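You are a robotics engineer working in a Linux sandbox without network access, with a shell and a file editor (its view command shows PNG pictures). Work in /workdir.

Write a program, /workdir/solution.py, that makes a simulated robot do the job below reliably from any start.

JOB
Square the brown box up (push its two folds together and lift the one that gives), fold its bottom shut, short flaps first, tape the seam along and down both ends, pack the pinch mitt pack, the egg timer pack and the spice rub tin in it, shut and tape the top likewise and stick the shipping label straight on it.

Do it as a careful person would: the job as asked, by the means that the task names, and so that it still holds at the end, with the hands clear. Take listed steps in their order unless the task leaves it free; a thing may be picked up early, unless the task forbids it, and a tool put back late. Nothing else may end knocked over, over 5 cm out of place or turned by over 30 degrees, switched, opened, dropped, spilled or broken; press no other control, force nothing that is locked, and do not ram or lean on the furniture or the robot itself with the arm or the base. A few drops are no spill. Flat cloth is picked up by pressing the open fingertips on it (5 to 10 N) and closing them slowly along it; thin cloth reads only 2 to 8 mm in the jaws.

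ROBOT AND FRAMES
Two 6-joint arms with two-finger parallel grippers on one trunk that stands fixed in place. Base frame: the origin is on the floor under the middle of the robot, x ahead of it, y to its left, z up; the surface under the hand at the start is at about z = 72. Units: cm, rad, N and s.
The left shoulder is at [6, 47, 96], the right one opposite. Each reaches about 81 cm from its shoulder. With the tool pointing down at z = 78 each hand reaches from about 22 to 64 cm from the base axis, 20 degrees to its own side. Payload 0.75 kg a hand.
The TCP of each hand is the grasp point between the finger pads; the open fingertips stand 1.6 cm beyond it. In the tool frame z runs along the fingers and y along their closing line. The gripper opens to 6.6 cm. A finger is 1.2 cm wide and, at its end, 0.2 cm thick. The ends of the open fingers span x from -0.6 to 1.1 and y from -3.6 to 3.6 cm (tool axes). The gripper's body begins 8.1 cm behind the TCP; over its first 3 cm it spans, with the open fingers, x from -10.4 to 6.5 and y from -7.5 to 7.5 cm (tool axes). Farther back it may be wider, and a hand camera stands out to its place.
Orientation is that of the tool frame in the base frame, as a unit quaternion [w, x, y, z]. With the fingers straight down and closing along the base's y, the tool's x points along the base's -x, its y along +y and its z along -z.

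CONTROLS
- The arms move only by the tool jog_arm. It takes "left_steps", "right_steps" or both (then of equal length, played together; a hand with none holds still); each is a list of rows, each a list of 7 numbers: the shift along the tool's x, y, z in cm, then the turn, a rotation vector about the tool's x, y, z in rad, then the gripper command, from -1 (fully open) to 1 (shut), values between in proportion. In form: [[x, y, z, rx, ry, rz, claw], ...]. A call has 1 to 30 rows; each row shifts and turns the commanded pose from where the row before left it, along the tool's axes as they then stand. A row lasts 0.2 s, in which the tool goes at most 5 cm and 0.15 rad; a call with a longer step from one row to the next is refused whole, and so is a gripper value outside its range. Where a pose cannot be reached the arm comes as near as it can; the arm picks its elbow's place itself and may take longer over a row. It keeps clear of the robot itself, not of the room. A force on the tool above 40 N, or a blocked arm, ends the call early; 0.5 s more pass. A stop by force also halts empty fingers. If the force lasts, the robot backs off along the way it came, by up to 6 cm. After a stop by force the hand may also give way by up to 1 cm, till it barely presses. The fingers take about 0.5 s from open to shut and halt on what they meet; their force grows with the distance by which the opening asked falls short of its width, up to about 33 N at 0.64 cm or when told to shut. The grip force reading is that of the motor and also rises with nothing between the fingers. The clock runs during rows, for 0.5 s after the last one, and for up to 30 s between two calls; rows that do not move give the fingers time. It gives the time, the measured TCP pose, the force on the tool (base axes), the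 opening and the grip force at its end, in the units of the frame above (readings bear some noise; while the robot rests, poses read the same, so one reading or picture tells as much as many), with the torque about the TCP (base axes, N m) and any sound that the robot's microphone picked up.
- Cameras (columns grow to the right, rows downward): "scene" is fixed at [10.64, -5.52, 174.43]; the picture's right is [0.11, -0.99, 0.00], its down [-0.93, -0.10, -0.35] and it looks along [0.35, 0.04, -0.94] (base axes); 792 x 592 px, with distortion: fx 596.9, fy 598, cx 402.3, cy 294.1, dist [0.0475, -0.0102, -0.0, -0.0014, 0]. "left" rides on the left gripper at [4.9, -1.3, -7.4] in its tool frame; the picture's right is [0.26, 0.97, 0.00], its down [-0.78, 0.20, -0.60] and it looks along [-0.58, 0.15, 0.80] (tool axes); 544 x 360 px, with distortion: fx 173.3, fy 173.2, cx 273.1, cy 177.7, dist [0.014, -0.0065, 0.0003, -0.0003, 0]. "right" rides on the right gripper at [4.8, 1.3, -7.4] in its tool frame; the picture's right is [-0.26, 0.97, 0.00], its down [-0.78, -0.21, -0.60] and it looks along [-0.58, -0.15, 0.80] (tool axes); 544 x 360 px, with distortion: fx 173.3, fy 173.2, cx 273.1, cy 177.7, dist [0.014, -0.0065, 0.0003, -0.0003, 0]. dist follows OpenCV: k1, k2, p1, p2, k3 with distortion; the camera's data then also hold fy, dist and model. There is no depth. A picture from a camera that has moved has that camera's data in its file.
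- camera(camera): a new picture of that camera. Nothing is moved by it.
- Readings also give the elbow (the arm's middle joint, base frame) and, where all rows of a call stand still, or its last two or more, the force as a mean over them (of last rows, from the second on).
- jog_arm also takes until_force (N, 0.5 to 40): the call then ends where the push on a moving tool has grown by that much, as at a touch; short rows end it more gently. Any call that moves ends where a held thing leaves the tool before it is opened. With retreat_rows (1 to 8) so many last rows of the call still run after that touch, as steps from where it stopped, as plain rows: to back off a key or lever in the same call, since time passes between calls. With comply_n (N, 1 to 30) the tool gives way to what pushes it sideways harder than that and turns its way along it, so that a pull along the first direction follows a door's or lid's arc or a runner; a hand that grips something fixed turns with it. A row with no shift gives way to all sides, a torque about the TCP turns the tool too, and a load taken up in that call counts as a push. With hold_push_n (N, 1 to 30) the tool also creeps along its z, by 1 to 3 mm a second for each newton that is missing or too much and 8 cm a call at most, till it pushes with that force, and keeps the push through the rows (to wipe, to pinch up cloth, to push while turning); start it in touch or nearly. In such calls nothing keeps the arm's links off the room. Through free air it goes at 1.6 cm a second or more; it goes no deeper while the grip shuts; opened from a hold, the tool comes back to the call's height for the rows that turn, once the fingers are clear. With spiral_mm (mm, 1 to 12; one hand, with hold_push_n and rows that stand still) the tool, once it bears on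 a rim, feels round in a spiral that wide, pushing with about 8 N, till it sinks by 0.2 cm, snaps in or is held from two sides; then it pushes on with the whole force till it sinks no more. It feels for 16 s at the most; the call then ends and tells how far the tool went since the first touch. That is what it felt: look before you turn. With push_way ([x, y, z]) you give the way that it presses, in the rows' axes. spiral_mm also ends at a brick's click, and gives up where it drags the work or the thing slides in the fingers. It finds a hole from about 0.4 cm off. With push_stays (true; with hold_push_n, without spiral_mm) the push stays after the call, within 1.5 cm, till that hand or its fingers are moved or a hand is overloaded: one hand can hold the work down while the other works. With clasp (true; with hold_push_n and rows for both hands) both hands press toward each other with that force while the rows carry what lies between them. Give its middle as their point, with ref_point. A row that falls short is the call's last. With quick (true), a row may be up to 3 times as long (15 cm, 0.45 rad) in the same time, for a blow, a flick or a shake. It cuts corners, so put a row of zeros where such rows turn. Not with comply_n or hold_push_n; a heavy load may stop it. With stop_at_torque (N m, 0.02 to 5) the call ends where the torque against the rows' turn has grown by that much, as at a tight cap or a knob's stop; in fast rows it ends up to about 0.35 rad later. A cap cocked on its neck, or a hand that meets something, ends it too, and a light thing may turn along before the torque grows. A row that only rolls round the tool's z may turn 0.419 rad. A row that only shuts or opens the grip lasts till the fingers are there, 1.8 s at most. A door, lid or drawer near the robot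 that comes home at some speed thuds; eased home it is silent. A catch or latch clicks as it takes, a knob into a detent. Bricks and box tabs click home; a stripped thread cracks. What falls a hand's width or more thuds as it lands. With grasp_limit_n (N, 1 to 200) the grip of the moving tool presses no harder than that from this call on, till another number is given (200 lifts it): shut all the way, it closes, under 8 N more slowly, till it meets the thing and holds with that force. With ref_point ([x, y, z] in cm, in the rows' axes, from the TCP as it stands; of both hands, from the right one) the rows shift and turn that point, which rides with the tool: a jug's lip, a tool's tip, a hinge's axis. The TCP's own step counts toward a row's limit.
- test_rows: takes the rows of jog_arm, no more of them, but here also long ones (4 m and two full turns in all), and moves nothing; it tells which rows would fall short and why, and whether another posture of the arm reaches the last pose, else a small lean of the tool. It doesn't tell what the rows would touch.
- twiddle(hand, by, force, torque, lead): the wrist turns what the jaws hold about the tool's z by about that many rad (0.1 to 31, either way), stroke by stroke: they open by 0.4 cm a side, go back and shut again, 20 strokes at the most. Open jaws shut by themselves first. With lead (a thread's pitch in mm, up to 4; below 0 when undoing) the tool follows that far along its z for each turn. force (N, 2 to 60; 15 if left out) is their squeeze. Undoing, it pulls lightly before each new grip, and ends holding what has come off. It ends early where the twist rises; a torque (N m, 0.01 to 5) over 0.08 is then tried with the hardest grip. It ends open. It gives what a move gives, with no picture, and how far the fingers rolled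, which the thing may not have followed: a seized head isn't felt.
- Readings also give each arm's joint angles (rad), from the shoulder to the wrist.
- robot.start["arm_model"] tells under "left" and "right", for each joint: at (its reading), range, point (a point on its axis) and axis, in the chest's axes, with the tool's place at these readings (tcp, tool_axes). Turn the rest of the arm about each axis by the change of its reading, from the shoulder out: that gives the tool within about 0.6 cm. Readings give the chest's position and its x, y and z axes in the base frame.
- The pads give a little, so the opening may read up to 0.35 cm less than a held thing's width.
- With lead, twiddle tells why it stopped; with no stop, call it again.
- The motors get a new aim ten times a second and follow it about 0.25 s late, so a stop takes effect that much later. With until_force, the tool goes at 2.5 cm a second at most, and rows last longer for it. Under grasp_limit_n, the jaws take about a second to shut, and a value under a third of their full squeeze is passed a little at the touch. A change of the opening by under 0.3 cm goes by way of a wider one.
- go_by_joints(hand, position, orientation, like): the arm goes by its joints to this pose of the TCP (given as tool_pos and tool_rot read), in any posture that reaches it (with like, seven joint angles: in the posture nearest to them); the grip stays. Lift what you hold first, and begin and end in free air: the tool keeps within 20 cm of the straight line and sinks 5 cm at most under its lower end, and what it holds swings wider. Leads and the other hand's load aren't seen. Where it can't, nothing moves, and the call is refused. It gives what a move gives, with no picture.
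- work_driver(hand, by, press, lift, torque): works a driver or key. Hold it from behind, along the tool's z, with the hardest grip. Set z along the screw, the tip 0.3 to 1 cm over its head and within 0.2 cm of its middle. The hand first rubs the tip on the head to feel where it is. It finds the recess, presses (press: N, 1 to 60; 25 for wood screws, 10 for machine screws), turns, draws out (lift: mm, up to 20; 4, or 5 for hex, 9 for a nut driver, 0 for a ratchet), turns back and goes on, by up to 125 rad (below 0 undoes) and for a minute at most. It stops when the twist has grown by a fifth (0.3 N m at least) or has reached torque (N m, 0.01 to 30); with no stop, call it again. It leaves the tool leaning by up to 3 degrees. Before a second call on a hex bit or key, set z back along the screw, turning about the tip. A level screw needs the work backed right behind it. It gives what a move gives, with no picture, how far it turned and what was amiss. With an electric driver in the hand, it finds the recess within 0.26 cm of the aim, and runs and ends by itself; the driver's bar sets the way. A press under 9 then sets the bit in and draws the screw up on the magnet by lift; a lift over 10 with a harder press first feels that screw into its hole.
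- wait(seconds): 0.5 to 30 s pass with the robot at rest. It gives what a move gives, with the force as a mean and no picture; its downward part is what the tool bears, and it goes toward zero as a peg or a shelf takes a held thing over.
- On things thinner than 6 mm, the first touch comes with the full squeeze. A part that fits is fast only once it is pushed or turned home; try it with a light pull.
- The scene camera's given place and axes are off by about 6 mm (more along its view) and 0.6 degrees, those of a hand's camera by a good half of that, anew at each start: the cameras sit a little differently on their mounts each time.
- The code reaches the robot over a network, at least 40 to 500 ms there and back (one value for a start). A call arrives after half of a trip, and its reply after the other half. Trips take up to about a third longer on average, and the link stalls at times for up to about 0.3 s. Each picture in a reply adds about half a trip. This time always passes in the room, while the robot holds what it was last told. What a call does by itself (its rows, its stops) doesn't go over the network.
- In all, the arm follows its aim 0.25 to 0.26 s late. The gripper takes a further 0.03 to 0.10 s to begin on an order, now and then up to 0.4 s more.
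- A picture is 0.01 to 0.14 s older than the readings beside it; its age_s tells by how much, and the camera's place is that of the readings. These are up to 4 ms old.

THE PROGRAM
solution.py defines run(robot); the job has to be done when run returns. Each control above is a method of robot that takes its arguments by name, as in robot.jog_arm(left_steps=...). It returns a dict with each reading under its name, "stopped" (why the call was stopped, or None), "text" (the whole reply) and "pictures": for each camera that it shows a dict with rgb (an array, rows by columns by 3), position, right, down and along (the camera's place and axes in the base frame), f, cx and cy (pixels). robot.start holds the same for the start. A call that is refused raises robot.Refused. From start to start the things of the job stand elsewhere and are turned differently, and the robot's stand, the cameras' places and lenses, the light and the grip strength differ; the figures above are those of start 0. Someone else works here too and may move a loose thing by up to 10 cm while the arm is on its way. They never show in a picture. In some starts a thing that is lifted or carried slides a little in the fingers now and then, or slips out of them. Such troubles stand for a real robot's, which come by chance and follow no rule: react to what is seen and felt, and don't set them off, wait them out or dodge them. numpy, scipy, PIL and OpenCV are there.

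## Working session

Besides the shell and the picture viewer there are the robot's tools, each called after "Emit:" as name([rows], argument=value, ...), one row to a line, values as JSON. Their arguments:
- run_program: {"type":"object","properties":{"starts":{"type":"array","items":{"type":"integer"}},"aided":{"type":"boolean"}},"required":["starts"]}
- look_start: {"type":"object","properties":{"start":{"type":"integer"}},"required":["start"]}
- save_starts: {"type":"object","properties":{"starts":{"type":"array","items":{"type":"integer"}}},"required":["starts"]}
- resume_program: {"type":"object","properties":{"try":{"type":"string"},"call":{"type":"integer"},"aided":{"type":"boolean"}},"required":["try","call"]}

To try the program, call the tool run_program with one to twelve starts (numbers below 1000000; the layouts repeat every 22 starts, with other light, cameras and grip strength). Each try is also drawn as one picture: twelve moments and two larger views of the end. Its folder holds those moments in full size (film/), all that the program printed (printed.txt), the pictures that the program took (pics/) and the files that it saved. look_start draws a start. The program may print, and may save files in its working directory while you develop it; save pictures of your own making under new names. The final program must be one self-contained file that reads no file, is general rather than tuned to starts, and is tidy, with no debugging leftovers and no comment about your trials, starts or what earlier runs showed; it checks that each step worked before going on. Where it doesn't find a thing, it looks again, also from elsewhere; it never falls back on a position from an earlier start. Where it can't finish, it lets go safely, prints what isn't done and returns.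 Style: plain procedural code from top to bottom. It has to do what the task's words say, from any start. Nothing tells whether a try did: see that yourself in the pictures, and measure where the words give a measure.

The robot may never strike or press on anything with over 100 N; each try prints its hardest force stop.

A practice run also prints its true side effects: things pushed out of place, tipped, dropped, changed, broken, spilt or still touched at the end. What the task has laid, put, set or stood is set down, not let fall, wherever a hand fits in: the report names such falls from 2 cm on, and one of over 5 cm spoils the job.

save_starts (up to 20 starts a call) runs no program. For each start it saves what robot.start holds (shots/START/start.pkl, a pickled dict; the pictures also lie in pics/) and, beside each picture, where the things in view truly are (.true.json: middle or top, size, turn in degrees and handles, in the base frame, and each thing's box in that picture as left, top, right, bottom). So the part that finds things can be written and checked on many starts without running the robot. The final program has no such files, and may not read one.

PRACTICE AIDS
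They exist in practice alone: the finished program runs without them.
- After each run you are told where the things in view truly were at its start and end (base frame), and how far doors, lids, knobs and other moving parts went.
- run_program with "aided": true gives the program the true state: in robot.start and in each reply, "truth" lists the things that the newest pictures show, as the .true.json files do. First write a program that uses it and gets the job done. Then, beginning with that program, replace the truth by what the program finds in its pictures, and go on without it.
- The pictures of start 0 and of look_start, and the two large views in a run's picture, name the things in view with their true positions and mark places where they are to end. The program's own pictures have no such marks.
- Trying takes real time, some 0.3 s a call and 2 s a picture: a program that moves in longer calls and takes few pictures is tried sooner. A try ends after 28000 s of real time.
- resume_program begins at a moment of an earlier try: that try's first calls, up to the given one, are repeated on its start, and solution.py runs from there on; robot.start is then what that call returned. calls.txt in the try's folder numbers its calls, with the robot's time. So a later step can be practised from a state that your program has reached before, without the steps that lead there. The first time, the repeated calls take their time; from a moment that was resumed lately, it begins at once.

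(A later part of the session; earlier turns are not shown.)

```bash
cd /workdir && cat src/50_square.py
```

```text
# ---------------------------------------------------------------- squaring the box up
# The flat box's place is the middle of its lower long wall, and the heading from its left fold to its right one.

TIP_CORNERS = V(*[(x, y, 1.6) for x in (-0.35, 0.85) for y in (-0.2, 0.2)])


def from_shoulder(hand, point, lean, swing, roll):
    """Tool axes that lean from the hand's shoulder toward a point, or by a swing to one side of it."""
    toward = rz(np.radians(swing)) @ unit((point - shoulder(hand)) * V(1, 1, 0))
    return frame(leaning(toward, lean), np.cross(UP, toward)) @ rz(np.radians(roll))


def drag_flat(place, goal):
    """Presses on the flat box and drags it toward another place, and returns where it should then be.

    Both hands do so if they reach it; one alone cannot turn it. The fingers stay nearly upright, for only then
    do the pads bear on the card.
    """
    def way(hand, style):
        spots = []
        for k in range(7):
            middle, along, across = box_axes(place + (goal - place) * k / 6)
            spots.append(middle + along * style[0] + across * style[1] + UP * (1.35 + 0.2 * SIDE[hand]))
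        R = from_shoulder(hand, spots[3], *style[2:])
        return [at_tip(spot, R) for spot in [spots[0] + UP * 5] + spots + [spots[-1] + UP * 5]]

    def plan(hand, stations, leans=(22, 12)):
        styles = [(station, side, lean, swing, roll) for swing in (0, -25, 25) for side in (0, 4, -4, 9, -9)
                  for station in stations for lean in leans for roll in (0, 60, -60)]
        return hand, lambda style: way(hand, style), styles, ['table', 'box'], 0

    left = next((one for one in (plan('left', [-9]), plan('left', [-10.5], [25])) if best_option(*one)[0] >= 0.15), None)
    plans = [left, plan('right', [19, 14])] if left else [plan('right', [6])]
    goal = goal if left else np.r_[goal[:2], place[2]]
    ways = {}
    for hand, *rest in plans:
        style, q = choose(hand, *rest)
        ways[hand] = way(hand, style)
        travel(hand, q, 0)
    check_unmoved('flat box', flat_shape, CARD, place, least=0.15)
    move(**{hand: shifted(way[1], UP * 0.8) for hand, way in ways.items()}, step=1.5)
    settle(*ways)
    sunk = dict.fromkeys(ways, 0.0)  # how far the card gives way under each hand

    def pressed(hand, tool, drag):
        tool, pull = shifted(tool, -UP * sunk[hand]), unit(ways[hand][-2][0] - ways[hand][1][0])
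        return pressing(hand, tool, tool[0] + tool[1][:, 2] * 1.6, pull * drag - UP * 6)

    for _ in range(2):
        move(**{hand: pressed(hand, way[1], 0) for hand, way in ways.items()}, step=0.5, rest=2)
        sunk = {hand: np.clip(way[1][0][2] - pose(hand)[0][2], 0, 0.9) for hand, way in ways.items()}
        note('   sunk', sunk)
    move(**{hand: [pressed(hand, tool, 3) for tool in way[1:-1]] for hand, way in ways.items()}, step=0.8, rest=2)
    show('dragged', list(ways))
    move(**{hand: way[-2:] for hand, way in ways.items()}, step=1)
    return goal


def ridge(angle):
    """Where the right fold is, along the box and above the table, when the end walls stand at this angle."""
    return 12 + 16 * cosd(angle), 0.4 + 16 * sind(angle)


def hook(place, style, x, z):
    """The right hand, 5 cm open, with its outer fingertip at a point and the other one above the box."""
    lean, side, offset = style
    middle, along, across = box_axes(place)
    return at_tip(middle + along * x + across * offset + UP * z, frame(leaning(-along, lean), along * side), 2.5 * side)


def anchor(place, style, x, z):
    """The shut left hand with its foremost corner so far along the box and its lowest one so high."""
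    lean, azimuth, roll, offset = style
    middle, along, across = box_axes(place)
    toward = rz(place[2] + np.radians(azimuth))[:, 0]
    R = frame(leaning(toward, lean), np.cross(UP, toward)) @ rz(np.radians(roll))
    corners = TIP_CORNERS @ R.T
    foremost = corners[(corners @ along).argmax()]
    return middle + along * x + across * offset + UP * z - V(*foremost[:2], corners[:, 2].min()), R


def anchor_style(place):
    """The best way to set the left hand against its fold, and how steeply the wall may rise beside it."""
    middle, along, _ = box_axes(place)
    blocks, best, body = room(['table', 'box']), (-np.inf, None, 0), hand_points('left', 0)
    for style in itertools.product((22, 30, 38, 44), (0, 20, -20, 40, -40), range(0, 360, 30), (0, 3, -3)):
        p, R = anchor(place, style, -12.9, 0)
        corners, points = (np.split(np.vstack([TIP_CORNERS, body[body[:, 2] < 0]]) @ R.T + p - middle, [4]))
        inward, up = points @ along + 12.9, points[:, 2]
        steepest = np.degrees(np.arctan2(up, inward))[np.hypot(inward, up) < 17.5].min()
        merit = min(steepest - 95, 0) - 0.04 * abs(style[1]) - 0.6 * abs(style[3])
        if corners[(corners @ along).argmax(), 2] < 0.5 and up.min() > 1 and merit > best[0]:
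            score = ease('left', from_above((p, R), 6) + [(p - along * 2 + UP * 8, R)], blocks, 0)[0]
            if score > 0.15:
                best = max(best, (merit - 15 * max(0, 0.7 - score), style, steepest), key=lambda entry: entry[0])
    note('   anchor', best)
    if best[1] is None:
        raise Trouble('the left hand cannot get at the fold of the box')
    return best[1:]


def flat_points(place, angles=(2,)):
    """Points round the box as it lies on its side with its end walls at these angles."""
    points = []
    for angle in angles:
        x, z = ridge(angle)
        corners = V((-12.3, 0.4), (12, 0.4), (x, z), (x - 24, z), (-12.3, 0.4))
        points += [(u, v, w) for a, b in zip(corners, corners[1:]) for u, w in np.linspace(a, b, 10, endpoint=False)
                   for v in np.linspace(-13.2, 13.2, 7)]
    return V(*points) @ rz(place[2]).T + V(place[0], place[1], TABLE)


def flat_berth(place, gain):
    """The nearest place where the flat box has room to open and both hands have room at its folds, if it gains so much."""
    around, things = room(['table', 'box']), [one for name in SIZES for one in S['room'][name]]
    least = min(0.5, clearance(flat_points(place), around))

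    def merit(goal):
        middle, along, _ = box_axes(goal)
        left, hooks = middle - along * 12 + UP * 0.5, [hook(goal, (9, -1, offset), 28.8, 0) for offset in (0, -3, 3)]
        margins = [(66 - np.linalg.norm((left - shoulder('left'))[:2])) / 4, (22 - abs(np.degrees(goal[2]) + 87)) / 10,
                   clearance(left[None], S['room']['tray']) / 3, clearance(left[None], things) / 8,
                   max(clearance(hand_points('right', 5) @ R.T + p, S['room']['gun']) for p, R in hooks) / 2]
        if min(margins) > 0:
            margins.append(clearance(flat_points(goal, (2, 60, 100, 135)), around) / 1.5 + 0.2)
        return min(1, *margins) - 0.1 * np.maximum(1 - V(*margins), 0).sum() - 0.008 * np.linalg.norm((goal - place) * V(1, 1, 20))

    goals = [V(x, y, np.radians(heading)) for x in range(34, 45, 2) for y in range(-26, -3) for heading in (-96, -90, -84, -78)]
    for goal in sorted(goals, key=merit, reverse=True):
        if merit(goal) < merit(place) + gain * np.clip(merit(place) + 0.6, 0.3, 1):
            return place
        passes = min(clearance(flat_points(place + (goal - place) * k / 5), around) for k in range(1, 5))
        if passes > least - 0.4 and np.linalg.norm((goal - place) * V(1, 1, 20)) > 1.8:
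            note('   berth', goal, np.degrees(goal[2]), merit(goal), merit(place))
            return goal
    return place


def square_up(place, angle, push):
    """Pushes the two folds together, lifts the right one, and bends the walls past upright so that they stay up.

    The end walls stand at an angle to begin with; push is the force that opens a flat box.
    """
    along = box_axes(place)[1]
    stance, steepest = anchor_style(place)

    def lifting_way(style):
        return from_above(hook(place, style, 28.8, 0), 7) + [hook(place, style, *ridge(a)) for a in range(10, 136, 25)]

    styles = [(lean, side, offset) for offset in (0, -3, 3) for lean in (13, 9) for side in (-1, 1)]
    style, q = choose('right', lifting_way, styles, ['table', 'box'], 5)
    edge, height = ridge(angle) if angle else (28, 0)

    def folds(out, left, right):
        return dict(left=anchor(place, stance, -12 - out, left), right=hook(place, style, edge + out, height + right))

    travel('right', joints_for('right', folds(0.9, 0, 7)['right'], q), 5)
    travel('left', ease('left', from_above(folds(0.9, 0, 0)['left'], 6), room(['table', 'box']), 0)[1], 0)
    if not angle:
        check_unmoved('flat box', flat_shape, CARD, place, least=0.15)
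    move(**folds(0.9, 1.5, 1.8), step=1.5)
    settle(*HANDS)
    depth = V(-0.3, 0.55)
    for _ in range(5):
        move(**folds(0.9, *depth), step=0.4, rest=2)
        floor = V(*[pose(hand)[0][2] - tool[0][2] for hand, tool in folds(0.9, 0, 0).items()])
        depth = np.minimum(depth, floor - V(0.4, 0.35))
        note('   floor', floor, force('right').round())
    if max(floor) > 0.9 + 0.2 * S['goes'] and not angle:
        raise Trouble('a hand has come down on the box')
    low = 0 if angle else floor[1]
    under = -0.4 if angle else 0.9
    move(**folds(0.9, floor[0] + 0.12, low + under), step=0.4, rest=2)
    settle(*HANDS, within=0.1)
    move(**folds(-0.2, floor[0] + 0.12, low + under), step=0.3)
    if angle < 60:
        braced = pressing('left', aim('left'), tip('left'), along * (3 if angle else push - 8) - UP * 4)
        lift = [hook(place, style, edge - 2, height + low + under)] + [hook(place, style, 25.2, 5)] * (not angle)
        move(left=braced, right=lift, step=0.4)
        inward = (aim('right')[1].T @ -along).tolist()
        move(right=aim('right'), rest=10, hold_push_n=9 if angle else push, push_way=inward)
        move(right=shifted(aim('right'), UP * (14 - max(height, 5))), step=0.35, rest=2, hold_push_n=9 if angle else push, push_way=inward)
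        th('rise')
        move(right=aim('right'), rest=15, hold_push_n=7, push_way=inward)
        take_stock('right', -along * 8)
        span = np.linalg.norm(tip('right', 2.5 * style[1]) - tip('left'))
        note('   span', span)
        if not 29 < span < 38:
            relax('right')
            back = [hook(place, style, 12 + 15 * cosd(a), 16 * sind(a)) for a in (35, 20, 8) if a > angle]
            move(left=folds(0, floor[0] + 0.12, 0)['left'], right=back or aim('right'), step=0.6)
            raise Trouble('the box did not open')
    shift = (pose('left')[0] - folds(0, 0, 0)['left'][0]) @ along

    def bend(angles, newtons):
        """Follows the right fold while pressing on it, which keeps the box from sliding."""
        nonlocal low
        for x, z in map(ridge, angles):
            for _ in range(3):
                tool = hook(place, style, x + shift, z + low)
                if not move(right=pressing('right', tool, tool[0], -UP * newtons), step=0.5, until_force=30):
                    break
                low += 0.3
            note('     bend', round(low, 2), pose('right')[0] - tool[0], force('right').round())
            bear_up('right', gain=0.6, reach=2.6)

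    upright = steepest - 5
    bend(np.linspace(max(angle, 68), upright, 4), 3)
    bend([upright], 8)
    th('upright')
    move(left=[shifted(pose('left'), along * x + UP * z) for x, z in ((-1, 1), (-3, 8))], step=2)
    note_box(box_numbers(place), 'on its side')
    park('left')
    bend(np.arange(upright + 5, 108, 5), 9)
    bend((112, 118, 124, 129), 6)
    th('over')
    S['robot'].wait(seconds=10)
    relax('right')
    move(right=[hook(place, style, ridge(a)[0] + shift, ridge(a)[1] + up) for a, up in ((120, 0.3), (105, 0.8), (90, 2), (84, 7))], step=1)
    take_stock('right')


def open_box():
    """Squares the box up, from flat or from where an earlier go has left it."""
    place = S['box'][:3]
    if S['stance'] == 'on its side':
        find_box(*[(box_numbers(place, skew=skew), 'on its side') for skew in (0, 20, 40, 55, 70, 85)])
        place = S['box'][:3]
    angle = 90 - np.degrees(S['box'][3]) if S['stance'] == 'on its side' else 0
    if angle < 14:
        angle = 0
        for drags_left in range(6, -1, -1):
            middle = standing(place)[1] + 8 * rz(place[2])[:, 0]
            seen = find_flat([watch(hand, middle, 25, -105 * SIDE[hand]) for hand in HANDS] + [look('scene')], place, 12, 24)
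            place = look_for('flat box', 'right', find_flat, place, 14, 45, distance=30) if seen is None else seen
            note_flat(place)
            goal = flat_berth(place, 0.55 if S['goes'] else min(0.75, 0.87 - 0.12 * drags_left))
            if goal is place or not drags_left:
                break
            place = drag_flat(place, place + (goal - place) / np.ceil(np.linalg.norm(goal - place) / 8))
            note_flat(place)
    if angle < 82:
        S['stance'] = 'on its side'
        square_up(place, angle, 15 + 3 * S['goes'])
        find_box(*[(box_numbers(place, skew=skew), 'on its side') for skew in (0, 20, 40, 55, 70, 85)])
    if abs(S['box'][3]) > np.radians(12):
        raise Trouble('the box does not stay square')
```

```bash
cd /workdir && python3 dev/build.py && cp solution.py dev/final_116.py && rm -rf dev/src_116 && cp -r src dev/src_116; python3 -c "print([(s,s%22) for s in (441,445,447,448,450,452,454,458,459,460,461,466)])"
```

```text
long lines 0 lines 2528
[(441, 1), (445, 5), (447, 7), (448, 8), (450, 10), (452, 12), (454, 14), (458, 18), (459, 19), (460, 20), (461, 21), (466, 4)]
```

Emit:
run_program(starts=[441,445,447,448,450,452,454,458,459,460,461,466])

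```text
start 441: the program ran to its end; ended at 1686 s after 768 calls; force stops 0; side effects: none; picture: runs/116_start441/film.png
truly, at the start (base frame, cm): brown box middle [39.4, -10.2, 72.2], turned -76.0 degrees; pinch mitt pack middle [34.1, 19.3, 74.4], turned -40.0 degrees; brown box inside top [35.0, -11.2, 80.3], turned -76.0 degrees; egg timer pack middle [39.4, 26.6, 74.2], turned -36.0 degrees; spice rub tin middle [44.9, 34.0, 74.4], turned -36.0 degrees; shipping label middle [63.0, 20.2, 79.5], turned -68.0 degrees; prize tray middle [39.4, 26.6, 72.4], turned -36.0 degrees; brown box left bottom flap middle [29.9, -8.3, 72.8], turned to 0.0 degrees (shut 90.0, open 0.0); brown box front bottom flap middle [30.5, -12.3, 72.2], turned to 0.0 degrees (shut 90.0, open 0.0); brown box left wall middle [38.4, -6.3, 72.8], turned to 2.0 degrees (shut 90.0, open 0.0); brown box left top flap middle [46.9, -4.2, 72.8], turned to 0.0 degrees (shut 90.0, open 0.0); brown box front top flap middle [48.2, -8.0, 72.2], turned to 0.0 degrees (shut 90.0, open 0.0); label feeder middle [65.4, 21.1, 75.7], turned -68.0 degrees; brown box back bottom flap middle [34.3, -27.9, 73.1], turned to 0.0 degrees (shut 90.0, open 0.0); brown box back wall middle [43.1, -25.7, 73.1], turned to 178.0 degrees (shut 90.0, open 0.0); brown box right bottom flap middle [35.6, -31.7, 72.5], turned to -0.0 degrees (shut 90.0, open 0.0)
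truly, at the end (base frame, cm): brown box middle [40.7, -5.3, 77.2], turned 4.0 degrees; shipping label middle [41.0, -9.6, 82.5], turned -86.0 degrees; brown box back top flap middle [41.6, -17.5, 82.3], turned to 90.0 degrees (shut 90.0, open 0.0); brown box left top flap middle [33.2, -14.0, 81.9], turned to 90.0 degrees (shut 90.0, open 0.0); brown box back wall middle [41.8, -21.6, 77.2], turned to 90.1 degrees (shut 90.0, open 0.0); brown box left wall middle [29.1, -14.3, 77.2], turned to 89.9 degrees (shut 90.0, open 0.0); prize tray middle [39.4, 26.6, 72.4], turned -36.0 degrees; brown box front top flap middle [41.0, -9.3, 82.3], turned to 90.3 degrees (shut 90.0, open 0.0); brown box back bottom flap middle [41.6, -17.5, 72.2], turned to 90.0 degrees (shut 90.0, open 0.0); red tape gun middle [51.2, -49.0, 74.9], turned 20.0 degrees; brown box right wall middle [53.4, -12.6, 77.2], turned to 89.9 degrees (shut 90.0, open 0.0)
truly, parts that move: brown box left bottom flap turns from 90 (shut) to 0 (open) degrees: 0 at the start, 0 to 136.6 on the way, 89.7 at the end; brown box front bottom flap turns from 90 (shut) to 0 (open) degrees: 0 at the start, 0 to 90.3 on the way, 90 at the end; brown box left wall turns from 90 (shut) to 0 (open) degrees: 2 at the start, 2 to 135 on the way, 89.9 at the end; brown box left top flap turns from 90 (shut) to 0 (open) degrees: 0 at the start, 0 to 136.2 on the way, 90 at the end; brown box front top flap turns from 90 (shut) to 0 (open) degrees: 0 at the start, 0 to 90.3 on the way, 90.3 at the end; brown box back bottom flap turns from 90 (shut) to 0 (open) degrees: 0 at the start, -8 to 90.3 on the way, 90 at the end; brown box back wall turns from 90 (shut) to 0 (open) degrees: 178 at the start, 45 to 178 on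 the way, 90.1 at the end; brown box right bottom flap turns from 90 (shut) to 0 (open) degrees: -0 at the start, -0 to 136.3 on the way, 89.7 at the end
Trouble: the box did not open
Trouble: a move was stopped: stopped in row 7 (left hand): the held thing left the tool; the commanded pose is now the measured one
Trouble: a move was stopped: stopped in row 7 (right hand): the held thing left the tool; the commanded pose is now the measured one
The box is packed, taped and labelled.

start 445: the program ran to its end; ended at 1584 s after 676 calls; force stops 0; side effects: none; picture: runs/116_start445/film.png
truly, at the start (base frame, cm): brown box middle [39.8, -8.2, 72.2], turned -87.0 degrees; pinch mitt pack middle [47.1, 19.1, 74.4], turned 32.0 degrees; brown box inside top [35.3, -8.4, 80.3], turned -87.0 degrees; egg timer pack middle [41.8, 26.4, 74.2], turned 36.0 degrees; spice rub tin middle [36.4, 33.8, 74.4], turned 36.0 degrees; shipping label middle [63.7, 25.6, 79.5], turned -73.0 degrees; prize tray middle [41.8, 26.4, 72.4], turned 36.0 degrees; label feeder middle [66.2, 26.4, 75.7], turned -73.0 degrees; brown box left bottom flap middle [30.8, -4.6, 72.8], turned to 0.0 degrees (shut 90.0, open 0.0); brown box front bottom flap middle [30.6, -8.7, 72.2], turned to 0.0 degrees (shut 90.0, open 0.0); brown box left wall middle [39.5, -4.1, 72.8], turned to 2.0 degrees (shut 90.0, open 0.0); brown box back bottom flap middle [31.5, -24.6, 73.1], turned to 0.0 degrees (shut 90.0, open 0.0); brown box back wall middle [40.7, -24.1, 73.1], turned to 178.0 degrees (shut 90.0, open 0.0); brown box left top flap middle [48.3, -3.7, 72.8], turned to 0.0 degrees (shut 90.0, open 0.0); brown box front top flap middle [48.9, -7.6, 72.2], turned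 to 0.0 degrees (shut 90.0, open 0.0); brown box back top flap middle [49.8, -23.6, 73.1], turned to 0.0 degrees (shut 90.0, open 0.0)
truly, at the end (base frame, cm): brown box middle [39.9, -5.5, 77.2], turned 6.0 degrees; shipping label middle [40.2, -9.7, 82.5], turned -84.0 degrees; brown box back top flap middle [41.2, -17.7, 82.3], turned to 89.9 degrees (shut 90.0, open 0.0); brown box left top flap middle [32.7, -14.4, 81.9], turned to 90.0 degrees (shut 90.0, open 0.0); brown box back wall middle [41.6, -21.8, 77.2], turned to 90.1 degrees (shut 90.0, open 0.0); brown box left wall middle [28.6, -14.9, 77.2], turned to 89.9 degrees (shut 90.0, open 0.0); red tape gun middle [41.4, -44.8, 74.9], turned 2.0 degrees; brown box front top flap middle [40.3, -9.5, 82.3], turned to 90.3 degrees (shut 90.0, open 0.0); prize tray middle [41.8, 26.4, 72.4], turned 36.0 degrees; brown box right top flap middle [48.8, -12.8, 81.9], turned to 90.0 degrees (shut 90.0, open 0.0); brown box right wall middle [52.9, -12.4, 77.2], turned to 89.9 degrees (shut 90.0, open 0.0)
truly, parts that move: brown box left bottom flap turns from 90 (shut) to 0 (open) degrees: 0 at the start, 0 to 136.2 on the way, 89.8 at the end; brown box front bottom flap turns from 90 (shut) to 0 (open) degrees: 0 at the start, -0.2 to 90.3 on the way, 90 at the end; brown box left wall turns from 90 (shut) to 0 (open) degrees: 2 at the start, 2 to 135 on the way, 89.9 at the end; brown box back bottom flap turns from 90 (shut) to 0 (open) degrees: 0 at the start, -8 to 90.3 on the way, 90 at the end; brown box back wall turns from 90 (shut) to 0 (open) degrees: 178 at the start, 45 to 178 on the way, 90.1 at the end; brown box left top flap turns from 90 (shut) to 0 (open) degrees: 0 at the start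, 0 to 136 on the way, 90 at the end; brown box front top flap turns from 90 (shut) to 0 (open) degrees: 0 at the start, -0.6 to 90.3 on the way, 90.3 at the end; brown box back top flap turns from 90 (shut) to 0 (open) degrees: 0 at the start, -0.8 to 90.3 on the way, 89.9 at the end
The box is packed, taped and labelled.

start 447: the program ran to its end; ended at 1478 s after 666 calls; force stops 0; side effects: none; picture: runs/116_start447/film.png
truly, at the start (base frame, cm): brown box middle [42.1, -8.7, 72.2], turned -81.0 degrees; pinch mitt pack middle [48.2, 16.0, 74.4], turned 35.0 degrees; brown box inside top [37.7, -9.4, 80.3], turned -81.0 degrees; egg timer pack middle [42.6, 23.0, 74.2], turned 38.0 degrees; spice rub tin middle [36.9, 30.2, 74.4], turned 38.0 degrees; shipping label middle [66.0, 17.4, 79.5], turned -78.0 degrees; brown box left bottom flap middle [32.8, -6.1, 72.8], turned to 0.0 degrees (shut 90.0, open 0.0); brown box front bottom flap middle [33.1, -10.2, 72.2], turned to 0.0 degrees (shut 90.0, open 0.0); prize tray middle [42.6, 23.0, 72.4], turned 38.0 degrees; brown box left wall middle [41.4, -4.7, 72.8], turned to 2.0 degrees (shut 90.0, open 0.0); brown box back bottom flap middle [35.6, -25.9, 73.1], turned to 0.0 degrees (shut 90.0, open 0.0); brown box left top flap middle [50.1, -3.3, 72.8], turned to 0.0 degrees (shut 90.0, open 0.0); brown box back wall middle [44.7, -24.5, 73.1], turned to 178.0 degrees (shut 90.0, open 0.0); brown box front top flap middle [51.1, -7.2, 72.2], turned to 0.0 degrees (shut 90.0, open 0.0); brown box back top flap middle [53.7, -23.0, 73.1], turned to 0.0 degrees (shut 90.0, open 0.0); label feeder middle [68.5, 17.9, 75.7], turned -78.0 degrees
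truly, at the end (base frame, cm): brown box middle [41.0, -5.9, 77.2], turned 2.0 degrees; shipping label middle [41.2, -9.9, 82.5], turned -89.0 degrees; brown box back top flap middle [41.6, -18.2, 82.3], turned to 89.9 degrees (shut 90.0, open 0.0); brown box left top flap middle [33.3, -14.5, 81.9], turned to 90.0 degrees (shut 90.0, open 0.0); brown box back wall middle [41.8, -22.3, 77.2], turned to 90.2 degrees (shut 90.0, open 0.0); brown box left wall middle [29.2, -14.6, 77.2], turned to 89.8 degrees (shut 90.0, open 0.0); red tape gun middle [41.4, -44.7, 74.9], turned 14.0 degrees; brown box front top flap middle [41.2, -10.0, 82.3], turned to 90.3 degrees (shut 90.0, open 0.0); brown box right top flap middle [49.5, -13.8, 81.9], turned to 90.0 degrees (shut 90.0, open 0.0); prize tray middle [42.6, 23.0, 72.4], turned 38.0 degrees; brown box right wall middle [53.6, -13.6, 77.2], turned to 89.8 degrees (shut 90.0, open 0.0)
truly, parts that move: brown box left bottom flap turns from 90 (shut) to 0 (open) degrees: 0 at the start, 0 to 136.4 on the way, 89.8 at the end; brown box front bottom flap turns from 90 (shut) to 0 (open) degrees: 0 at the start, 0 to 90.3 on the way, 90 at the end; brown box left wall turns from 90 (shut) to 0 (open) degrees: 2 at the start, 2 to 135 on the way, 89.8 at the end; brown box back bottom flap turns from 90 (shut) to 0 (open) degrees: 0 at the start, -9.1 to 90.3 on the way, 90 at the end; brown box left top flap turns from 90 (shut) to 0 (open) degrees: 0 at the start, 0 to 135.9 on the way, 90 at the end; brown box back wall turns from 90 (shut) to 0 (open) degrees: 178 at the start, 45 to 178 on the way, 90.2 at the end; brown box front top flap turns from 90 (shut) to 0 (open) degrees: 0 at the start, -2.2 to 90.3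 on the way, 90.3 at the end; brown box back top flap turns from 90 (shut) to 0 (open) degrees: 0 at the start, -1.5 to 90.3 on the way, 89.9 at the end
The box is packed, taped and labelled.

start 448: the program ran to its end; ended at 1564 s after 663 calls; force stops 0; side effects: none; picture: runs/116_start448/film.png
truly, at the start (base frame, cm): brown box middle [43.7, -8.9, 72.2], turned -87.0 degrees; pinch mitt pack middle [44.3, 13.6, 74.4], turned 19.0 degrees; brown box inside top [39.2, -9.1, 80.3], turned -87.0 degrees; egg timer pack middle [40.7, 21.9, 74.2], turned 23.0 degrees; spice rub tin middle [37.2, 30.3, 74.4], turned 23.0 degrees; shipping label middle [67.0, 22.5, 79.5], turned -112.0 degrees; prize tray middle [40.7, 21.9, 72.4], turned 23.0 degrees; brown box left bottom flap middle [34.7, -5.3, 72.8], turned to 0.0 degrees (shut 90.0, open 0.0); brown box front bottom flap middle [34.6, -9.4, 72.2], turned to 0.0 degrees (shut 90.0, open 0.0); brown box left wall middle [43.5, -4.9, 72.8], turned to 2.0 degrees (shut 90.0, open 0.0); brown box left top flap middle [52.2, -4.4, 72.8], turned to 0.0 degrees (shut 90.0, open 0.0); brown box back bottom flap middle [35.4, -25.3, 73.1], turned to 0.0 degrees (shut 90.0, open 0.0); label feeder middle [69.4, 21.6, 75.7], turned -112.0 degrees; brown box right bottom flap middle [36.0, -29.3, 72.5], turned to -0.0 degrees (shut 90.0, open 0.0); brown box back wall middle [44.5, -24.9, 73.1], turned to 178.0 degrees (shut 90.0, open 0.0); brown box front top flap middle [52.8, -8.4, 72.2], turned to 0.0 degrees (shut 90.0, open 0.0)
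truly, at the end (base frame, cm): brown box middle [40.5, -5.9, 77.2], turned 4.0 degrees; shipping label middle [40.7, -10.2, 82.5], turned -85.0 degrees; brown box back top flap middle [41.3, -18.2, 82.3], turned to 89.9 degrees (shut 90.0, open 0.0); brown box left top flap middle [33.0, -14.6, 81.9], turned to 90.0 degrees (shut 90.0, open 0.0); brown box back wall middle [41.6, -22.2, 77.2], turned to 90.1 degrees (shut 90.0, open 0.0); brown box left wall middle [28.9, -14.9, 77.2], turned to 89.9 degrees (shut 90.0, open 0.0); brown box front top flap middle [40.8, -10.0, 82.3], turned to 90.3 degrees (shut 90.0, open 0.0); red tape gun middle [42.7, -47.2, 74.9], turned -22.0 degrees; prize tray middle [40.8, 21.9, 72.4], turned 23.0 degrees; brown box back bottom flap middle [41.3, -18.2, 72.2], turned to 90.0 degrees (shut 90.0, open 0.0)
truly, parts that move: brown box left bottom flap turns from 90 (shut) to 0 (open) degrees: 0 at the start, 0 to 136.3 on the way, 89.8 at the end; brown box front bottom flap turns from 90 (shut) to 0 (open) degrees: 0 at the start, 0 to 90.3 on the way, 90 at the end; brown box left wall turns from 90 (shut) to 0 (open) degrees: 2 at the start, 2 to 135 on the way, 89.9 at the end; brown box left top flap turns from 90 (shut) to 0 (open) degrees: 0 at the start, 0 to 135.8 on the way, 90 at the end; brown box back bottom flap turns from 90 (shut) to 0 (open) degrees: 0 at the start, -6.8 to 90.3 on the way, 90 at the end; brown box right bottom flap turns from 90 (shut) to 0 (open) degrees: -0 at the start, -0 to 136.1 on the way, 89.8 at the end; brown box back wall turns from 90 (shut) to 0 (open) degrees: 178 at the start, 45 to 178 on the way, 90.1 at the end; brown box front top flap turns from 90 (shut) to 0 (open)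 degrees: 0 at the start, -1.7 to 90.3 on the way, 90.3 at the end
The box is packed, taped and labelled.

start 450: the program ran to its end; ended at 1445 s after 662 calls; force stops 0; side effects: none; picture: runs/116_start450/film.png
truly, at the start (base frame, cm): brown box middle [31.2, -16.4, 72.2], turned -64.0 degrees; pinch mitt pack middle [45.2, 24.9, 74.4], turned 136.0 degrees; brown box inside top [27.2, -18.3, 80.3], turned -64.0 degrees; egg timer pack middle [39.4, 18.0, 74.2], turned 140.0 degrees; spice rub tin middle [33.4, 11.0, 74.4], turned 140.0 degrees; shipping label middle [61.3, 15.7, 79.5], turned -102.0 degrees; brown box front top flap middle [39.5, -12.4, 72.2], turned to 0.0 degrees (shut 90.0, open 0.0); brown box left top flap middle [37.4, -9.0, 72.8], turned to 0.0 degrees (shut 90.0, open 0.0); brown box left wall middle [29.5, -12.8, 72.8], turned to 2.0 degrees (shut 90.0, open 0.0); brown box back top flap middle [46.4, -26.9, 73.1], turned to 0.0 degrees (shut 90.0, open 0.0); brown box back wall middle [38.1, -30.8, 73.1], turned to 178.0 degrees (shut 90.0, open 0.0); prize tray middle [39.4, 18.0, 72.4], turned 140.0 degrees; brown box front bottom flap middle [23.0, -20.3, 72.2], turned to 0.0 degrees (shut 90.0, open 0.0); brown box left bottom flap middle [21.6, -16.5, 72.8], turned to 0.0 degrees (shut 90.0, open 0.0); brown box back bottom flap middle [29.9, -34.7, 73.1], turned to 0.0 degrees (shut 90.0, open 0.0); box leaflet middle [67.7, -15.8, 85.3], turned -92.0 degrees
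truly, at the end (base frame, cm): brown box middle [39.6, -6.4, 77.2], turned 6.0 degrees; shipping label middle [40.0, -10.3, 82.5], turned -85.0 degrees; brown box back top flap middle [40.9, -18.7, 82.3], turned to 89.9 degrees (shut 90.0, open 0.0); brown box left top flap middle [32.4, -15.4, 81.9], turned to 90.0 degrees (shut 90.0, open 0.0); brown box back wall middle [41.4, -22.7, 77.2], turned to 90.1 degrees (shut 90.0, open 0.0); brown box left wall middle [28.4, -15.9, 77.2], turned to 89.9 degrees (shut 90.0, open 0.0); brown box front top flap middle [40.0, -10.5, 82.3], turned to 90.3 degrees (shut 90.0, open 0.0); brown box right top flap middle [48.6, -13.7, 81.9], turned to 90.0 degrees (shut 90.0, open 0.0); red tape gun middle [38.7, -54.3, 74.9], turned 16.0 degrees; prize tray middle [39.4, 18.0, 72.4], turned 140.0 degrees; brown box right wall middle [52.6, -13.3, 77.2], turned to 89.9 degrees (shut 90.0, open 0.0)
truly, parts that move: brown box front top flap turns from 90 (shut) to 0 (open) degrees: 0 at the start, -2.5 to 90.3 on the way, 90.3 at the end; brown box left top flap turns from 90 (shut) to 0 (open) degrees: 0 at the start, 0 to 136.3 on the way, 90 at the end; brown box left wall turns from 90 (shut) to 0 (open) degrees: 2 at the start, 2 to 135 on the way, 89.9 at the end; brown box back top flap turns from 90 (shut) to 0 (open) degrees: 0 at the start, -1.6 to 90.3 on the way, 89.9 at the end; brown box back wall turns from 90 (shut) to 0 (open) degrees: 178 at the start, 45 to 178 on the way, 90.1 at the end; brown box front bottom flap turns from 90 (shut) to 0 (open) degrees: 0 at the start, 0 to 90.4 on the way, 90.1 at the end; brown box left bottom flap turns from 90 (shut) to 0 (open) degrees: 0 at the start, 0 to 136.5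 on the way, 89.8 at the end; brown box back bottom flap turns from 90 (shut) to 0 (open) degrees: 0 at the start, -8.5 to 90.4 on the way, 90 at the end
The box is packed, taped and labelled.

start 452: the program ran to its end; ended at 1725 s after 720 calls; force stops 0; side effects: none; picture: runs/116_start452/film.png
truly, at the start (base frame, cm): brown box middle [47.3, -7.3, 72.2], turned -91.0 degrees; pinch mitt pack middle [34.5, 31.2, 74.4], turned -147.0 degrees; brown box inside top [42.9, -7.2, 80.3], turned -91.0 degrees; egg timer pack middle [39.9, 24.0, 74.2], turned -144.0 degrees; spice rub tin middle [45.3, 16.5, 74.4], turned -144.0 degrees; shipping label middle [63.6, 13.2, 79.5], turned -77.0 degrees; brown box front bottom flap middle [38.2, -7.1, 72.2], turned to 0.0 degrees (shut 90.0, open 0.0); brown box left bottom flap middle [38.6, -3.1, 72.8], turned to 0.0 degrees (shut 90.0, open 0.0); prize tray middle [39.9, 24.0, 72.4], turned -144.0 degrees; brown box back bottom flap middle [38.0, -23.1, 73.1], turned to 0.0 degrees (shut 90.0, open 0.0); brown box left wall middle [47.4, -3.2, 72.8], turned to 2.0 degrees (shut 90.0, open 0.0); brown box back wall middle [47.1, -23.2, 73.1], turned to 178.0 degrees (shut 90.0, open 0.0); brown box right bottom flap middle [38.3, -27.1, 72.5], turned to -0.0 degrees (shut 90.0, open 0.0); brown box front top flap middle [56.5, -7.4, 72.2], turned to 0.0 degrees (shut 90.0, open 0.0); brown box left top flap middle [56.1, -3.4, 72.8], turned to 0.0 degrees (shut 90.0, open 0.0); brown box back top flap middle [56.2, -23.4, 73.1], turned to 0.0 degrees (shut 90.0, open 0.0)
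truly, at the end (base frame, cm): brown box middle [39.7, -5.8, 77.2], turned 2.0 degrees; shipping label middle [40.0, -10.2, 82.5], turned -88.0 degrees; brown box back top flap middle [40.1, -18.1, 82.3], turned to 90.0 degrees (shut 90.0, open 0.0); brown box left top flap middle [31.9, -14.2, 81.9], turned to 90.0 degrees (shut 90.0, open 0.0); brown box back wall middle [40.3, -22.1, 77.2], turned to 90.1 degrees (shut 90.0, open 0.0); brown box left wall middle [27.8, -14.4, 77.2], turned to 89.9 degrees (shut 90.0, open 0.0); brown box front top flap middle [39.8, -9.8, 82.3], turned to 90.3 degrees (shut 90.0, open 0.0); prize tray middle [39.9, 24.0, 72.4], turned -144.0 degrees; red tape gun middle [44.2, -47.1, 74.9], turned -22.0 degrees; brown box right wall middle [52.2, -13.5, 77.2], turned to 89.9 degrees (shut 90.0, open 0.0); brown box front bottom flap middle [39.8, -9.8, 72.2], turned to 90.0 degrees (shut 90.0, open 0.0)
truly, parts that move: brown box front bottom flap turns from 90 (shut) to 0 (open) degrees: 0 at the start, -0.2 to 90.3 on the way, 90 at the end; brown box left bottom flap turns from 90 (shut) to 0 (open) degrees: 0 at the start, 0 to 137 on the way, 89.8 at the end; brown box back bottom flap turns from 90 (shut) to 0 (open) degrees: 0 at the start, -5.4 to 90.3 on the way, 90 at the end; brown box left wall turns from 90 (shut) to 0 (open) degrees: 2 at the start, 2 to 135 on the way, 89.9 at the end; brown box back wall turns from 90 (shut) to 0 (open) degrees: 178 at the start, 45 to 178 on the way, 90.1 at the end; brown box right bottom flap turns from 90 (shut) to 0 (open) degrees: -0 at the start, -0 to 135.6 on the way, 89.8 at the end; brown box front top flap turns from 90 (shut) to 0 (open) degrees: 0 at the start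, -0.9 to 90.3 on the way, 90.3 at the end; brown box left top flap turns from 90 (shut) to 0 (open) degrees: 0 at the start, 0 to 136.8 on the way, 90 at the end
Trouble: the box did not open
The box is packed, taped and labelled.

start 454: the program ran to its end; ended at 1775 s after 694 calls; force stops 0; side effects: none; picture: runs/116_start454/film.png
truly, at the start (base frame, cm): brown box middle [36.0, -18.6, 72.2], turned -66.0 degrees; pinch mitt pack middle [44.8, 18.8, 74.4], turned 129.0 degrees; brown box inside top [31.9, -20.4, 80.3], turned -66.0 degrees; egg timer pack middle [38.2, 12.7, 74.2], turned 133.0 degrees; spice rub tin middle [31.5, 6.5, 74.4], turned 133.0 degrees; shipping label middle [64.8, 7.6, 79.5], turned -111.0 degrees; prize tray middle [38.2, 12.7, 72.4], turned 133.0 degrees; brown box back wall middle [42.5, -33.2, 73.1], turned to 178.0 degrees (shut 90.0, open 0.0); brown box back bottom flap middle [34.1, -36.9, 73.1], turned to 0.0 degrees (shut 90.0, open 0.0); brown box back top flap middle [50.8, -29.5, 73.1], turned to 0.0 degrees (shut 90.0, open 0.0); brown box right wall middle [44.1, -36.9, 72.5], turned to 2.0 degrees (shut 90.0, open 0.0); brown box left wall middle [34.3, -15.0, 72.8], turned to 2.0 degrees (shut 90.0, open 0.0); brown box right bottom flap middle [36.1, -40.5, 72.5], turned to -0.0 degrees (shut 90.0, open 0.0); brown box right top flap middle [52.1, -33.3, 72.5], turned to -0.0 degrees (shut 90.0, open 0.0); brown box front bottom flap middle [27.6, -22.3, 72.2], turned to 0.0 degrees (shut 90.0, open 0.0); brown box front top flap middle [44.3, -14.9, 72.2], turned to 0.0 degrees (shut 90.0, open 0.0)
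truly, at the end (base frame, cm): brown box middle [41.3, -6.7, 77.2], turned 2.0 degrees; shipping label middle [41.6, -11.4, 82.5], turned -87.0 degrees; brown box back top flap middle [41.7, -19.0, 82.3], turned to 89.9 degrees (shut 90.0, open 0.0); brown box left top flap middle [33.5, -15.2, 81.9], turned to 90.0 degrees (shut 90.0, open 0.0); brown box back wall middle [41.9, -23.1, 77.2], turned to 90.1 degrees (shut 90.0, open 0.0); brown box left wall middle [29.4, -15.4, 77.2], turned to 89.9 degrees (shut 90.0, open 0.0); brown box front top flap middle [41.4, -10.8, 82.3], turned to 90.3 degrees (shut 90.0, open 0.0); brown box right top flap middle [49.7, -14.6, 81.9], turned to 90.0 degrees (shut 90.0, open 0.0); brown box back bottom flap middle [41.7, -19.0, 72.2], turned to 90.0 degrees (shut 90.0, open 0.0); prize tray middle [38.2, 12.7, 72.4], turned 133.0 degrees; brown box right wall middle [53.7, -14.5, 77.2], turned to 89.9 degrees (shut 90.0, open 0.0); red tape gun middle [38.3, -61.8, 74.9], turned 13.0 degrees
truly, parts that move: brown box back wall turns from 90 (shut) to 0 (open) degrees: 178 at the start, 45 to 178 on the way, 90.1 at the end; brown box back bottom flap turns from 90 (shut) to 0 (open) degrees: 0 at the start, -7.6 to 90.3 on the way, 90 at the end; brown box back top flap turns from 90 (shut) to 0 (open) degrees: 0 at the start, -1.7 to 90.3 on the way, 89.9 at the end; brown box right wall turns from 90 (shut) to 0 (open) degrees: 2 at the start, 2 to 135 on the way, 89.9 at the end; brown box left wall turns from 90 (shut) to 0 (open) degrees: 2 at the start, 2 to 135 on the way, 89.9 at the end; brown box right bottom flap turns from 90 (shut) to 0 (open) degrees: -0 at the start, -0 to 136.8 on the way, 89.7 at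 the end; brown box right top flap turns from 90 (shut) to 0 (open) degrees: -0 at the start, -0.1 to 136.5 on the way, 90 at the end; brown box front bottom flap turns from 90 (shut) to 0 (open) degrees: 0 at the start, 0 to 90.3 on the way, 90 at the end
Trouble: the egg timer pack does not show between the fingers
The box is packed, taped and labelled.

start 458: the program ran to its end; ended at 1497 s after 672 calls; force stops 0; side effects: none; picture: runs/116_start458/film.png
truly, at the start (base frame, cm): brown box middle [44.0, -8.6, 72.2], turned -90.0 degrees; pinch mitt pack middle [47.0, 29.0, 74.4], turned 170.0 degrees; brown box inside top [39.6, -8.5, 80.3], turned -90.0 degrees; egg timer pack middle [46.0, 20.1, 74.2], turned 174.0 degrees; spice rub tin middle [45.0, 10.9, 74.4], turned 174.0 degrees; shipping label middle [62.2, 25.9, 79.5], turned -85.0 degrees; prize tray middle [46.0, 20.1, 72.4], turned 174.0 degrees; brown box left bottom flap middle [35.3, -4.5, 72.8], turned to 0.0 degrees (shut 90.0, open 0.0); brown box front bottom flap middle [34.9, -8.5, 72.2], turned to 0.0 degrees (shut 90.0, open 0.0); label feeder middle [64.8, 26.1, 75.7], turned -85.0 degrees; brown box left wall middle [44.1, -4.5, 72.8], turned to 2.0 degrees (shut 90.0, open 0.0); brown box back bottom flap middle [34.8, -24.5, 73.1], turned to 0.0 degrees (shut 90.0, open 0.0); brown box left top flap middle [52.8, -4.6, 72.8], turned to 0.0 degrees (shut 90.0, open 0.0); brown box back wall middle [43.9, -24.5, 73.1], turned to 178.0 degrees (shut 90.0, open 0.0); brown box right bottom flap middle [35.1, -28.5, 72.5], turned to -0.0 degrees (shut 90.0, open 0.0); brown box front top flap middle [53.2, -8.6, 72.2], turned to 0.0 degrees (shut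 90.0, open 0.0)
truly, at the end (base frame, cm): brown box middle [40.9, -5.6, 77.2], turned 5.0 degrees; shipping label middle [40.8, -9.6, 82.5], turned -84.0 degrees; brown box back top flap middle [42.0, -17.9, 82.3], turned to 89.9 degrees (shut 90.0, open 0.0); brown box left top flap middle [33.5, -14.5, 81.9], turned to 90.0 degrees (shut 90.0, open 0.0); brown box back wall middle [42.4, -21.9, 77.2], turned to 90.1 degrees (shut 90.0, open 0.0); brown box left wall middle [29.5, -14.9, 77.2], turned to 89.9 degrees (shut 90.0, open 0.0); red tape gun middle [42.5, -44.3, 74.9], turned 5.0 degrees; brown box front top flap middle [41.3, -9.7, 82.3], turned to 90.3 degrees (shut 90.0, open 0.0); prize tray middle [46.0, 20.1, 72.4], turned 174.0 degrees; brown box front bottom flap middle [41.3, -9.7, 72.2], turned to 90.0 degrees (shut 90.0, open 0.0)
truly, parts that move: brown box left bottom flap turns from 90 (shut) to 0 (open) degrees: 0 at the start, 0 to 136.8 on the way, 89.8 at the end; brown box front bottom flap turns from 90 (shut) to 0 (open) degrees: 0 at the start, 0 to 90.3 on the way, 90 at the end; brown box left wall turns from 90 (shut) to 0 (open) degrees: 2 at the start, 2 to 135 on the way, 89.9 at the end; brown box back bottom flap turns from 90 (shut) to 0 (open) degrees: 0 at the start, -8.4 to 90.3 on the way, 90 at the end; brown box left top flap turns from 90 (shut) to 0 (open) degrees: 0 at the start, 0 to 136.7 on the way, 90 at the end; brown box back wall turns from 90 (shut) to 0 (open) degrees: 178 at the start, 45 to 178 on the way, 90.1 at the end; brown box right bottom flap turns from 90 (shut) to 0 (open) degrees: -0 at the start, -0 to 135.4 on the way, 89.8 at the end; brown box front top flap turns from 90 (shut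) to 0 (open) degrees: 0 at the start, -3.8 to 90.3 on the way, 90.3 at the end
The box is packed, taped and labelled.

start 459: the program ran to its end; ended at 1709 s after 779 calls; force stops 0; side effects: none; picture: runs/116_start459/film.png
truly, at the start (base frame, cm): brown box middle [41.3, -13.5, 72.2], turned -90.0 degrees; pinch mitt pack middle [43.0, 14.6, 74.4], turned 8.0 degrees; brown box inside top [36.8, -13.5, 80.3], turned -90.0 degrees; egg timer pack middle [41.2, 23.4, 74.2], turned 12.0 degrees; spice rub tin middle [39.4, 32.4, 74.4], turned 12.0 degrees; shipping label middle [64.7, 16.0, 79.5], turned -90.0 degrees; brown box left bottom flap middle [32.6, -9.5, 72.8], turned to 0.0 degrees (shut 90.0, open 0.0); brown box front bottom flap middle [32.2, -13.5, 72.2], turned to 0.0 degrees (shut 90.0, open 0.0); brown box left wall middle [41.3, -9.5, 72.8], turned to 2.0 degrees (shut 90.0, open 0.0); brown box left top flap middle [50.0, -9.5, 72.8], turned to 0.0 degrees (shut 90.0, open 0.0); brown box front top flap middle [50.4, -13.5, 72.2], turned to 0.0 degrees (shut 90.0, open 0.0); brown box back bottom flap middle [32.2, -29.5, 73.1], turned to 0.0 degrees (shut 90.0, open 0.0); brown box back wall middle [41.3, -29.5, 73.1], turned to 178.0 degrees (shut 90.0, open 0.0); brown box back top flap middle [50.4, -29.5, 73.1], turned to 0.0 degrees (shut 90.0, open 0.0); prize tray middle [41.2, 23.4, 72.4], turned 12.0 degrees; box leaflet middle [75.3, -16.0, 85.3], turned -90.0 degrees
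truly, at the end (base frame, cm): brown box middle [40.9, -5.7, 77.2], turned 5.0 degrees; shipping label middle [41.0, -9.7, 82.5], turned -84.0 degrees; brown box back top flap middle [42.0, -18.0, 82.3], turned to 89.8 degrees (shut 90.0, open 0.0); brown box left top flap middle [33.5, -14.5, 81.9], turned to 90.0 degrees (shut 90.0, open 0.0); brown box back wall middle [42.3, -22.0, 77.2], turned to 90.1 degrees (shut 90.0, open 0.0); brown box left wall middle [29.5, -14.9, 77.2], turned to 89.9 degrees (shut 90.0, open 0.0); brown box front top flap middle [41.3, -9.7, 82.3], turned to 90.3 degrees (shut 90.0, open 0.0); prize tray middle [41.2, 23.4, 72.4], turned 12.0 degrees; red tape gun middle [42.1, -49.7, 74.9], turned 1.0 degrees; brown box right top flap middle [49.7, -13.2, 81.9], turned to 90.0 degrees (shut 90.0, open 0.0); brown box right wall middle [53.8, -12.8, 77.2], turned to 89.9 degrees (shut 90.0, open 0.0)
truly, parts that move: brown box left bottom flap turns from 90 (shut) to 0 (open) degrees: 0 at the start, 0 to 137 on the way, 89.8 at the end; brown box front bottom flap turns from 90 (shut) to 0 (open) degrees: 0 at the start, -1.5 to 90.3 on the way, 90 at the end; brown box left wall turns from 90 (shut) to 0 (open) degrees: 2 at the start, 2 to 135 on the way, 89.9 at the end; brown box left top flap turns from 90 (shut) to 0 (open) degrees: 0 at the start, 0 to 136.5 on the way, 90 at the end; brown box front top flap turns from 90 (shut) to 0 (open) degrees: 0 at the start, -1.6 to 90.3 on the way, 90.3 at the end; brown box back bottom flap turns from 90 (shut) to 0 (open) degrees: 0 at the start, -6.5 to 90.3 on the way, 90 at the end; brown box back wall turns from 90 (shut) to 0 (open) degrees: 178 at the start, 45 to 178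 on the way, 90.1 at the end; brown box back top flap turns from 90 (shut) to 0 (open) degrees: 0 at the start, -1.4 to 90.3 on the way, 89.8 at the end
Trouble: the tape has not stuck all the way
The box is packed, taped and labelled.

start 460: the program ran to its end; ended at 1521 s after 693 calls; force stops 0; side effects: none; picture: runs/116_start460/film.png
truly, at the start (base frame, cm): brown box middle [28.3, -30.8, 72.2], turned -68.0 degrees; pinch mitt pack middle [36.7, 0.6, 74.4], turned 11.0 degrees; brown box inside top [24.1, -32.5, 80.3], turned -68.0 degrees; egg timer pack middle [34.5, 9.3, 74.2], turned 14.0 degrees; spice rub tin middle [32.2, 18.2, 74.4], turned 14.0 degrees; shipping label middle [53.8, 2.1, 79.5], turned -79.0 degrees; prize tray middle [34.5, 9.3, 72.4], turned 14.0 degrees; brown box back wall middle [34.2, -45.7, 73.1], turned to 178.0 degrees (shut 90.0, open 0.0); brown box back top flap middle [42.7, -42.3, 73.1], turned to 0.0 degrees (shut 90.0, open 0.0); brown box back bottom flap middle [25.7, -49.1, 73.1], turned to 0.0 degrees (shut 90.0, open 0.0); label feeder middle [56.3, 2.6, 75.7], turned -79.0 degrees; brown box front top flap middle [36.8, -27.5, 72.2], turned to 0.0 degrees (shut 90.0, open 0.0); brown box left wall middle [26.8, -27.1, 72.8], turned to 2.0 degrees (shut 90.0, open 0.0); brown box left top flap middle [34.9, -23.9, 72.8], turned to 0.0 degrees (shut 90.0, open 0.0); brown box front bottom flap middle [19.8, -34.2, 72.2], turned to 0.0 degrees (shut 90.0, open 0.0); red tape gun middle [34.4, -64.6, 74.9], turned 7.0 degrees
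truly, at the end (base frame, cm): brown box middle [40.5, -8.8, 77.2], turned 2.0 degrees; shipping label middle [40.8, -13.2, 82.5], turned -88.0 degrees; brown box back top flap middle [40.9, -21.1, 82.3], turned to 89.9 degrees (shut 90.0, open 0.0); brown box left top flap middle [32.7, -17.2, 81.9], turned to 90.0 degrees (shut 90.0, open 0.0); brown box back wall middle [41.1, -25.2, 77.2], turned to 90.4 degrees (shut 90.0, open 0.0); brown box left wall middle [28.6, -17.4, 77.2], turned to 89.6 degrees (shut 90.0, open 0.0); brown box front top flap middle [40.6, -12.9, 82.3], turned to 90.3 degrees (shut 90.0, open 0.0); brown box right top flap middle [48.9, -16.8, 81.9], turned to 90.0 degrees (shut 90.0, open 0.0); brown box right wall middle [53.0, -16.7, 77.2], turned to 89.6 degrees (shut 90.0, open 0.0); prize tray middle [34.5, 9.3, 72.4], turned 14.0 degrees; red tape gun middle [37.2, -64.3, 74.9], turned 6.0 degrees
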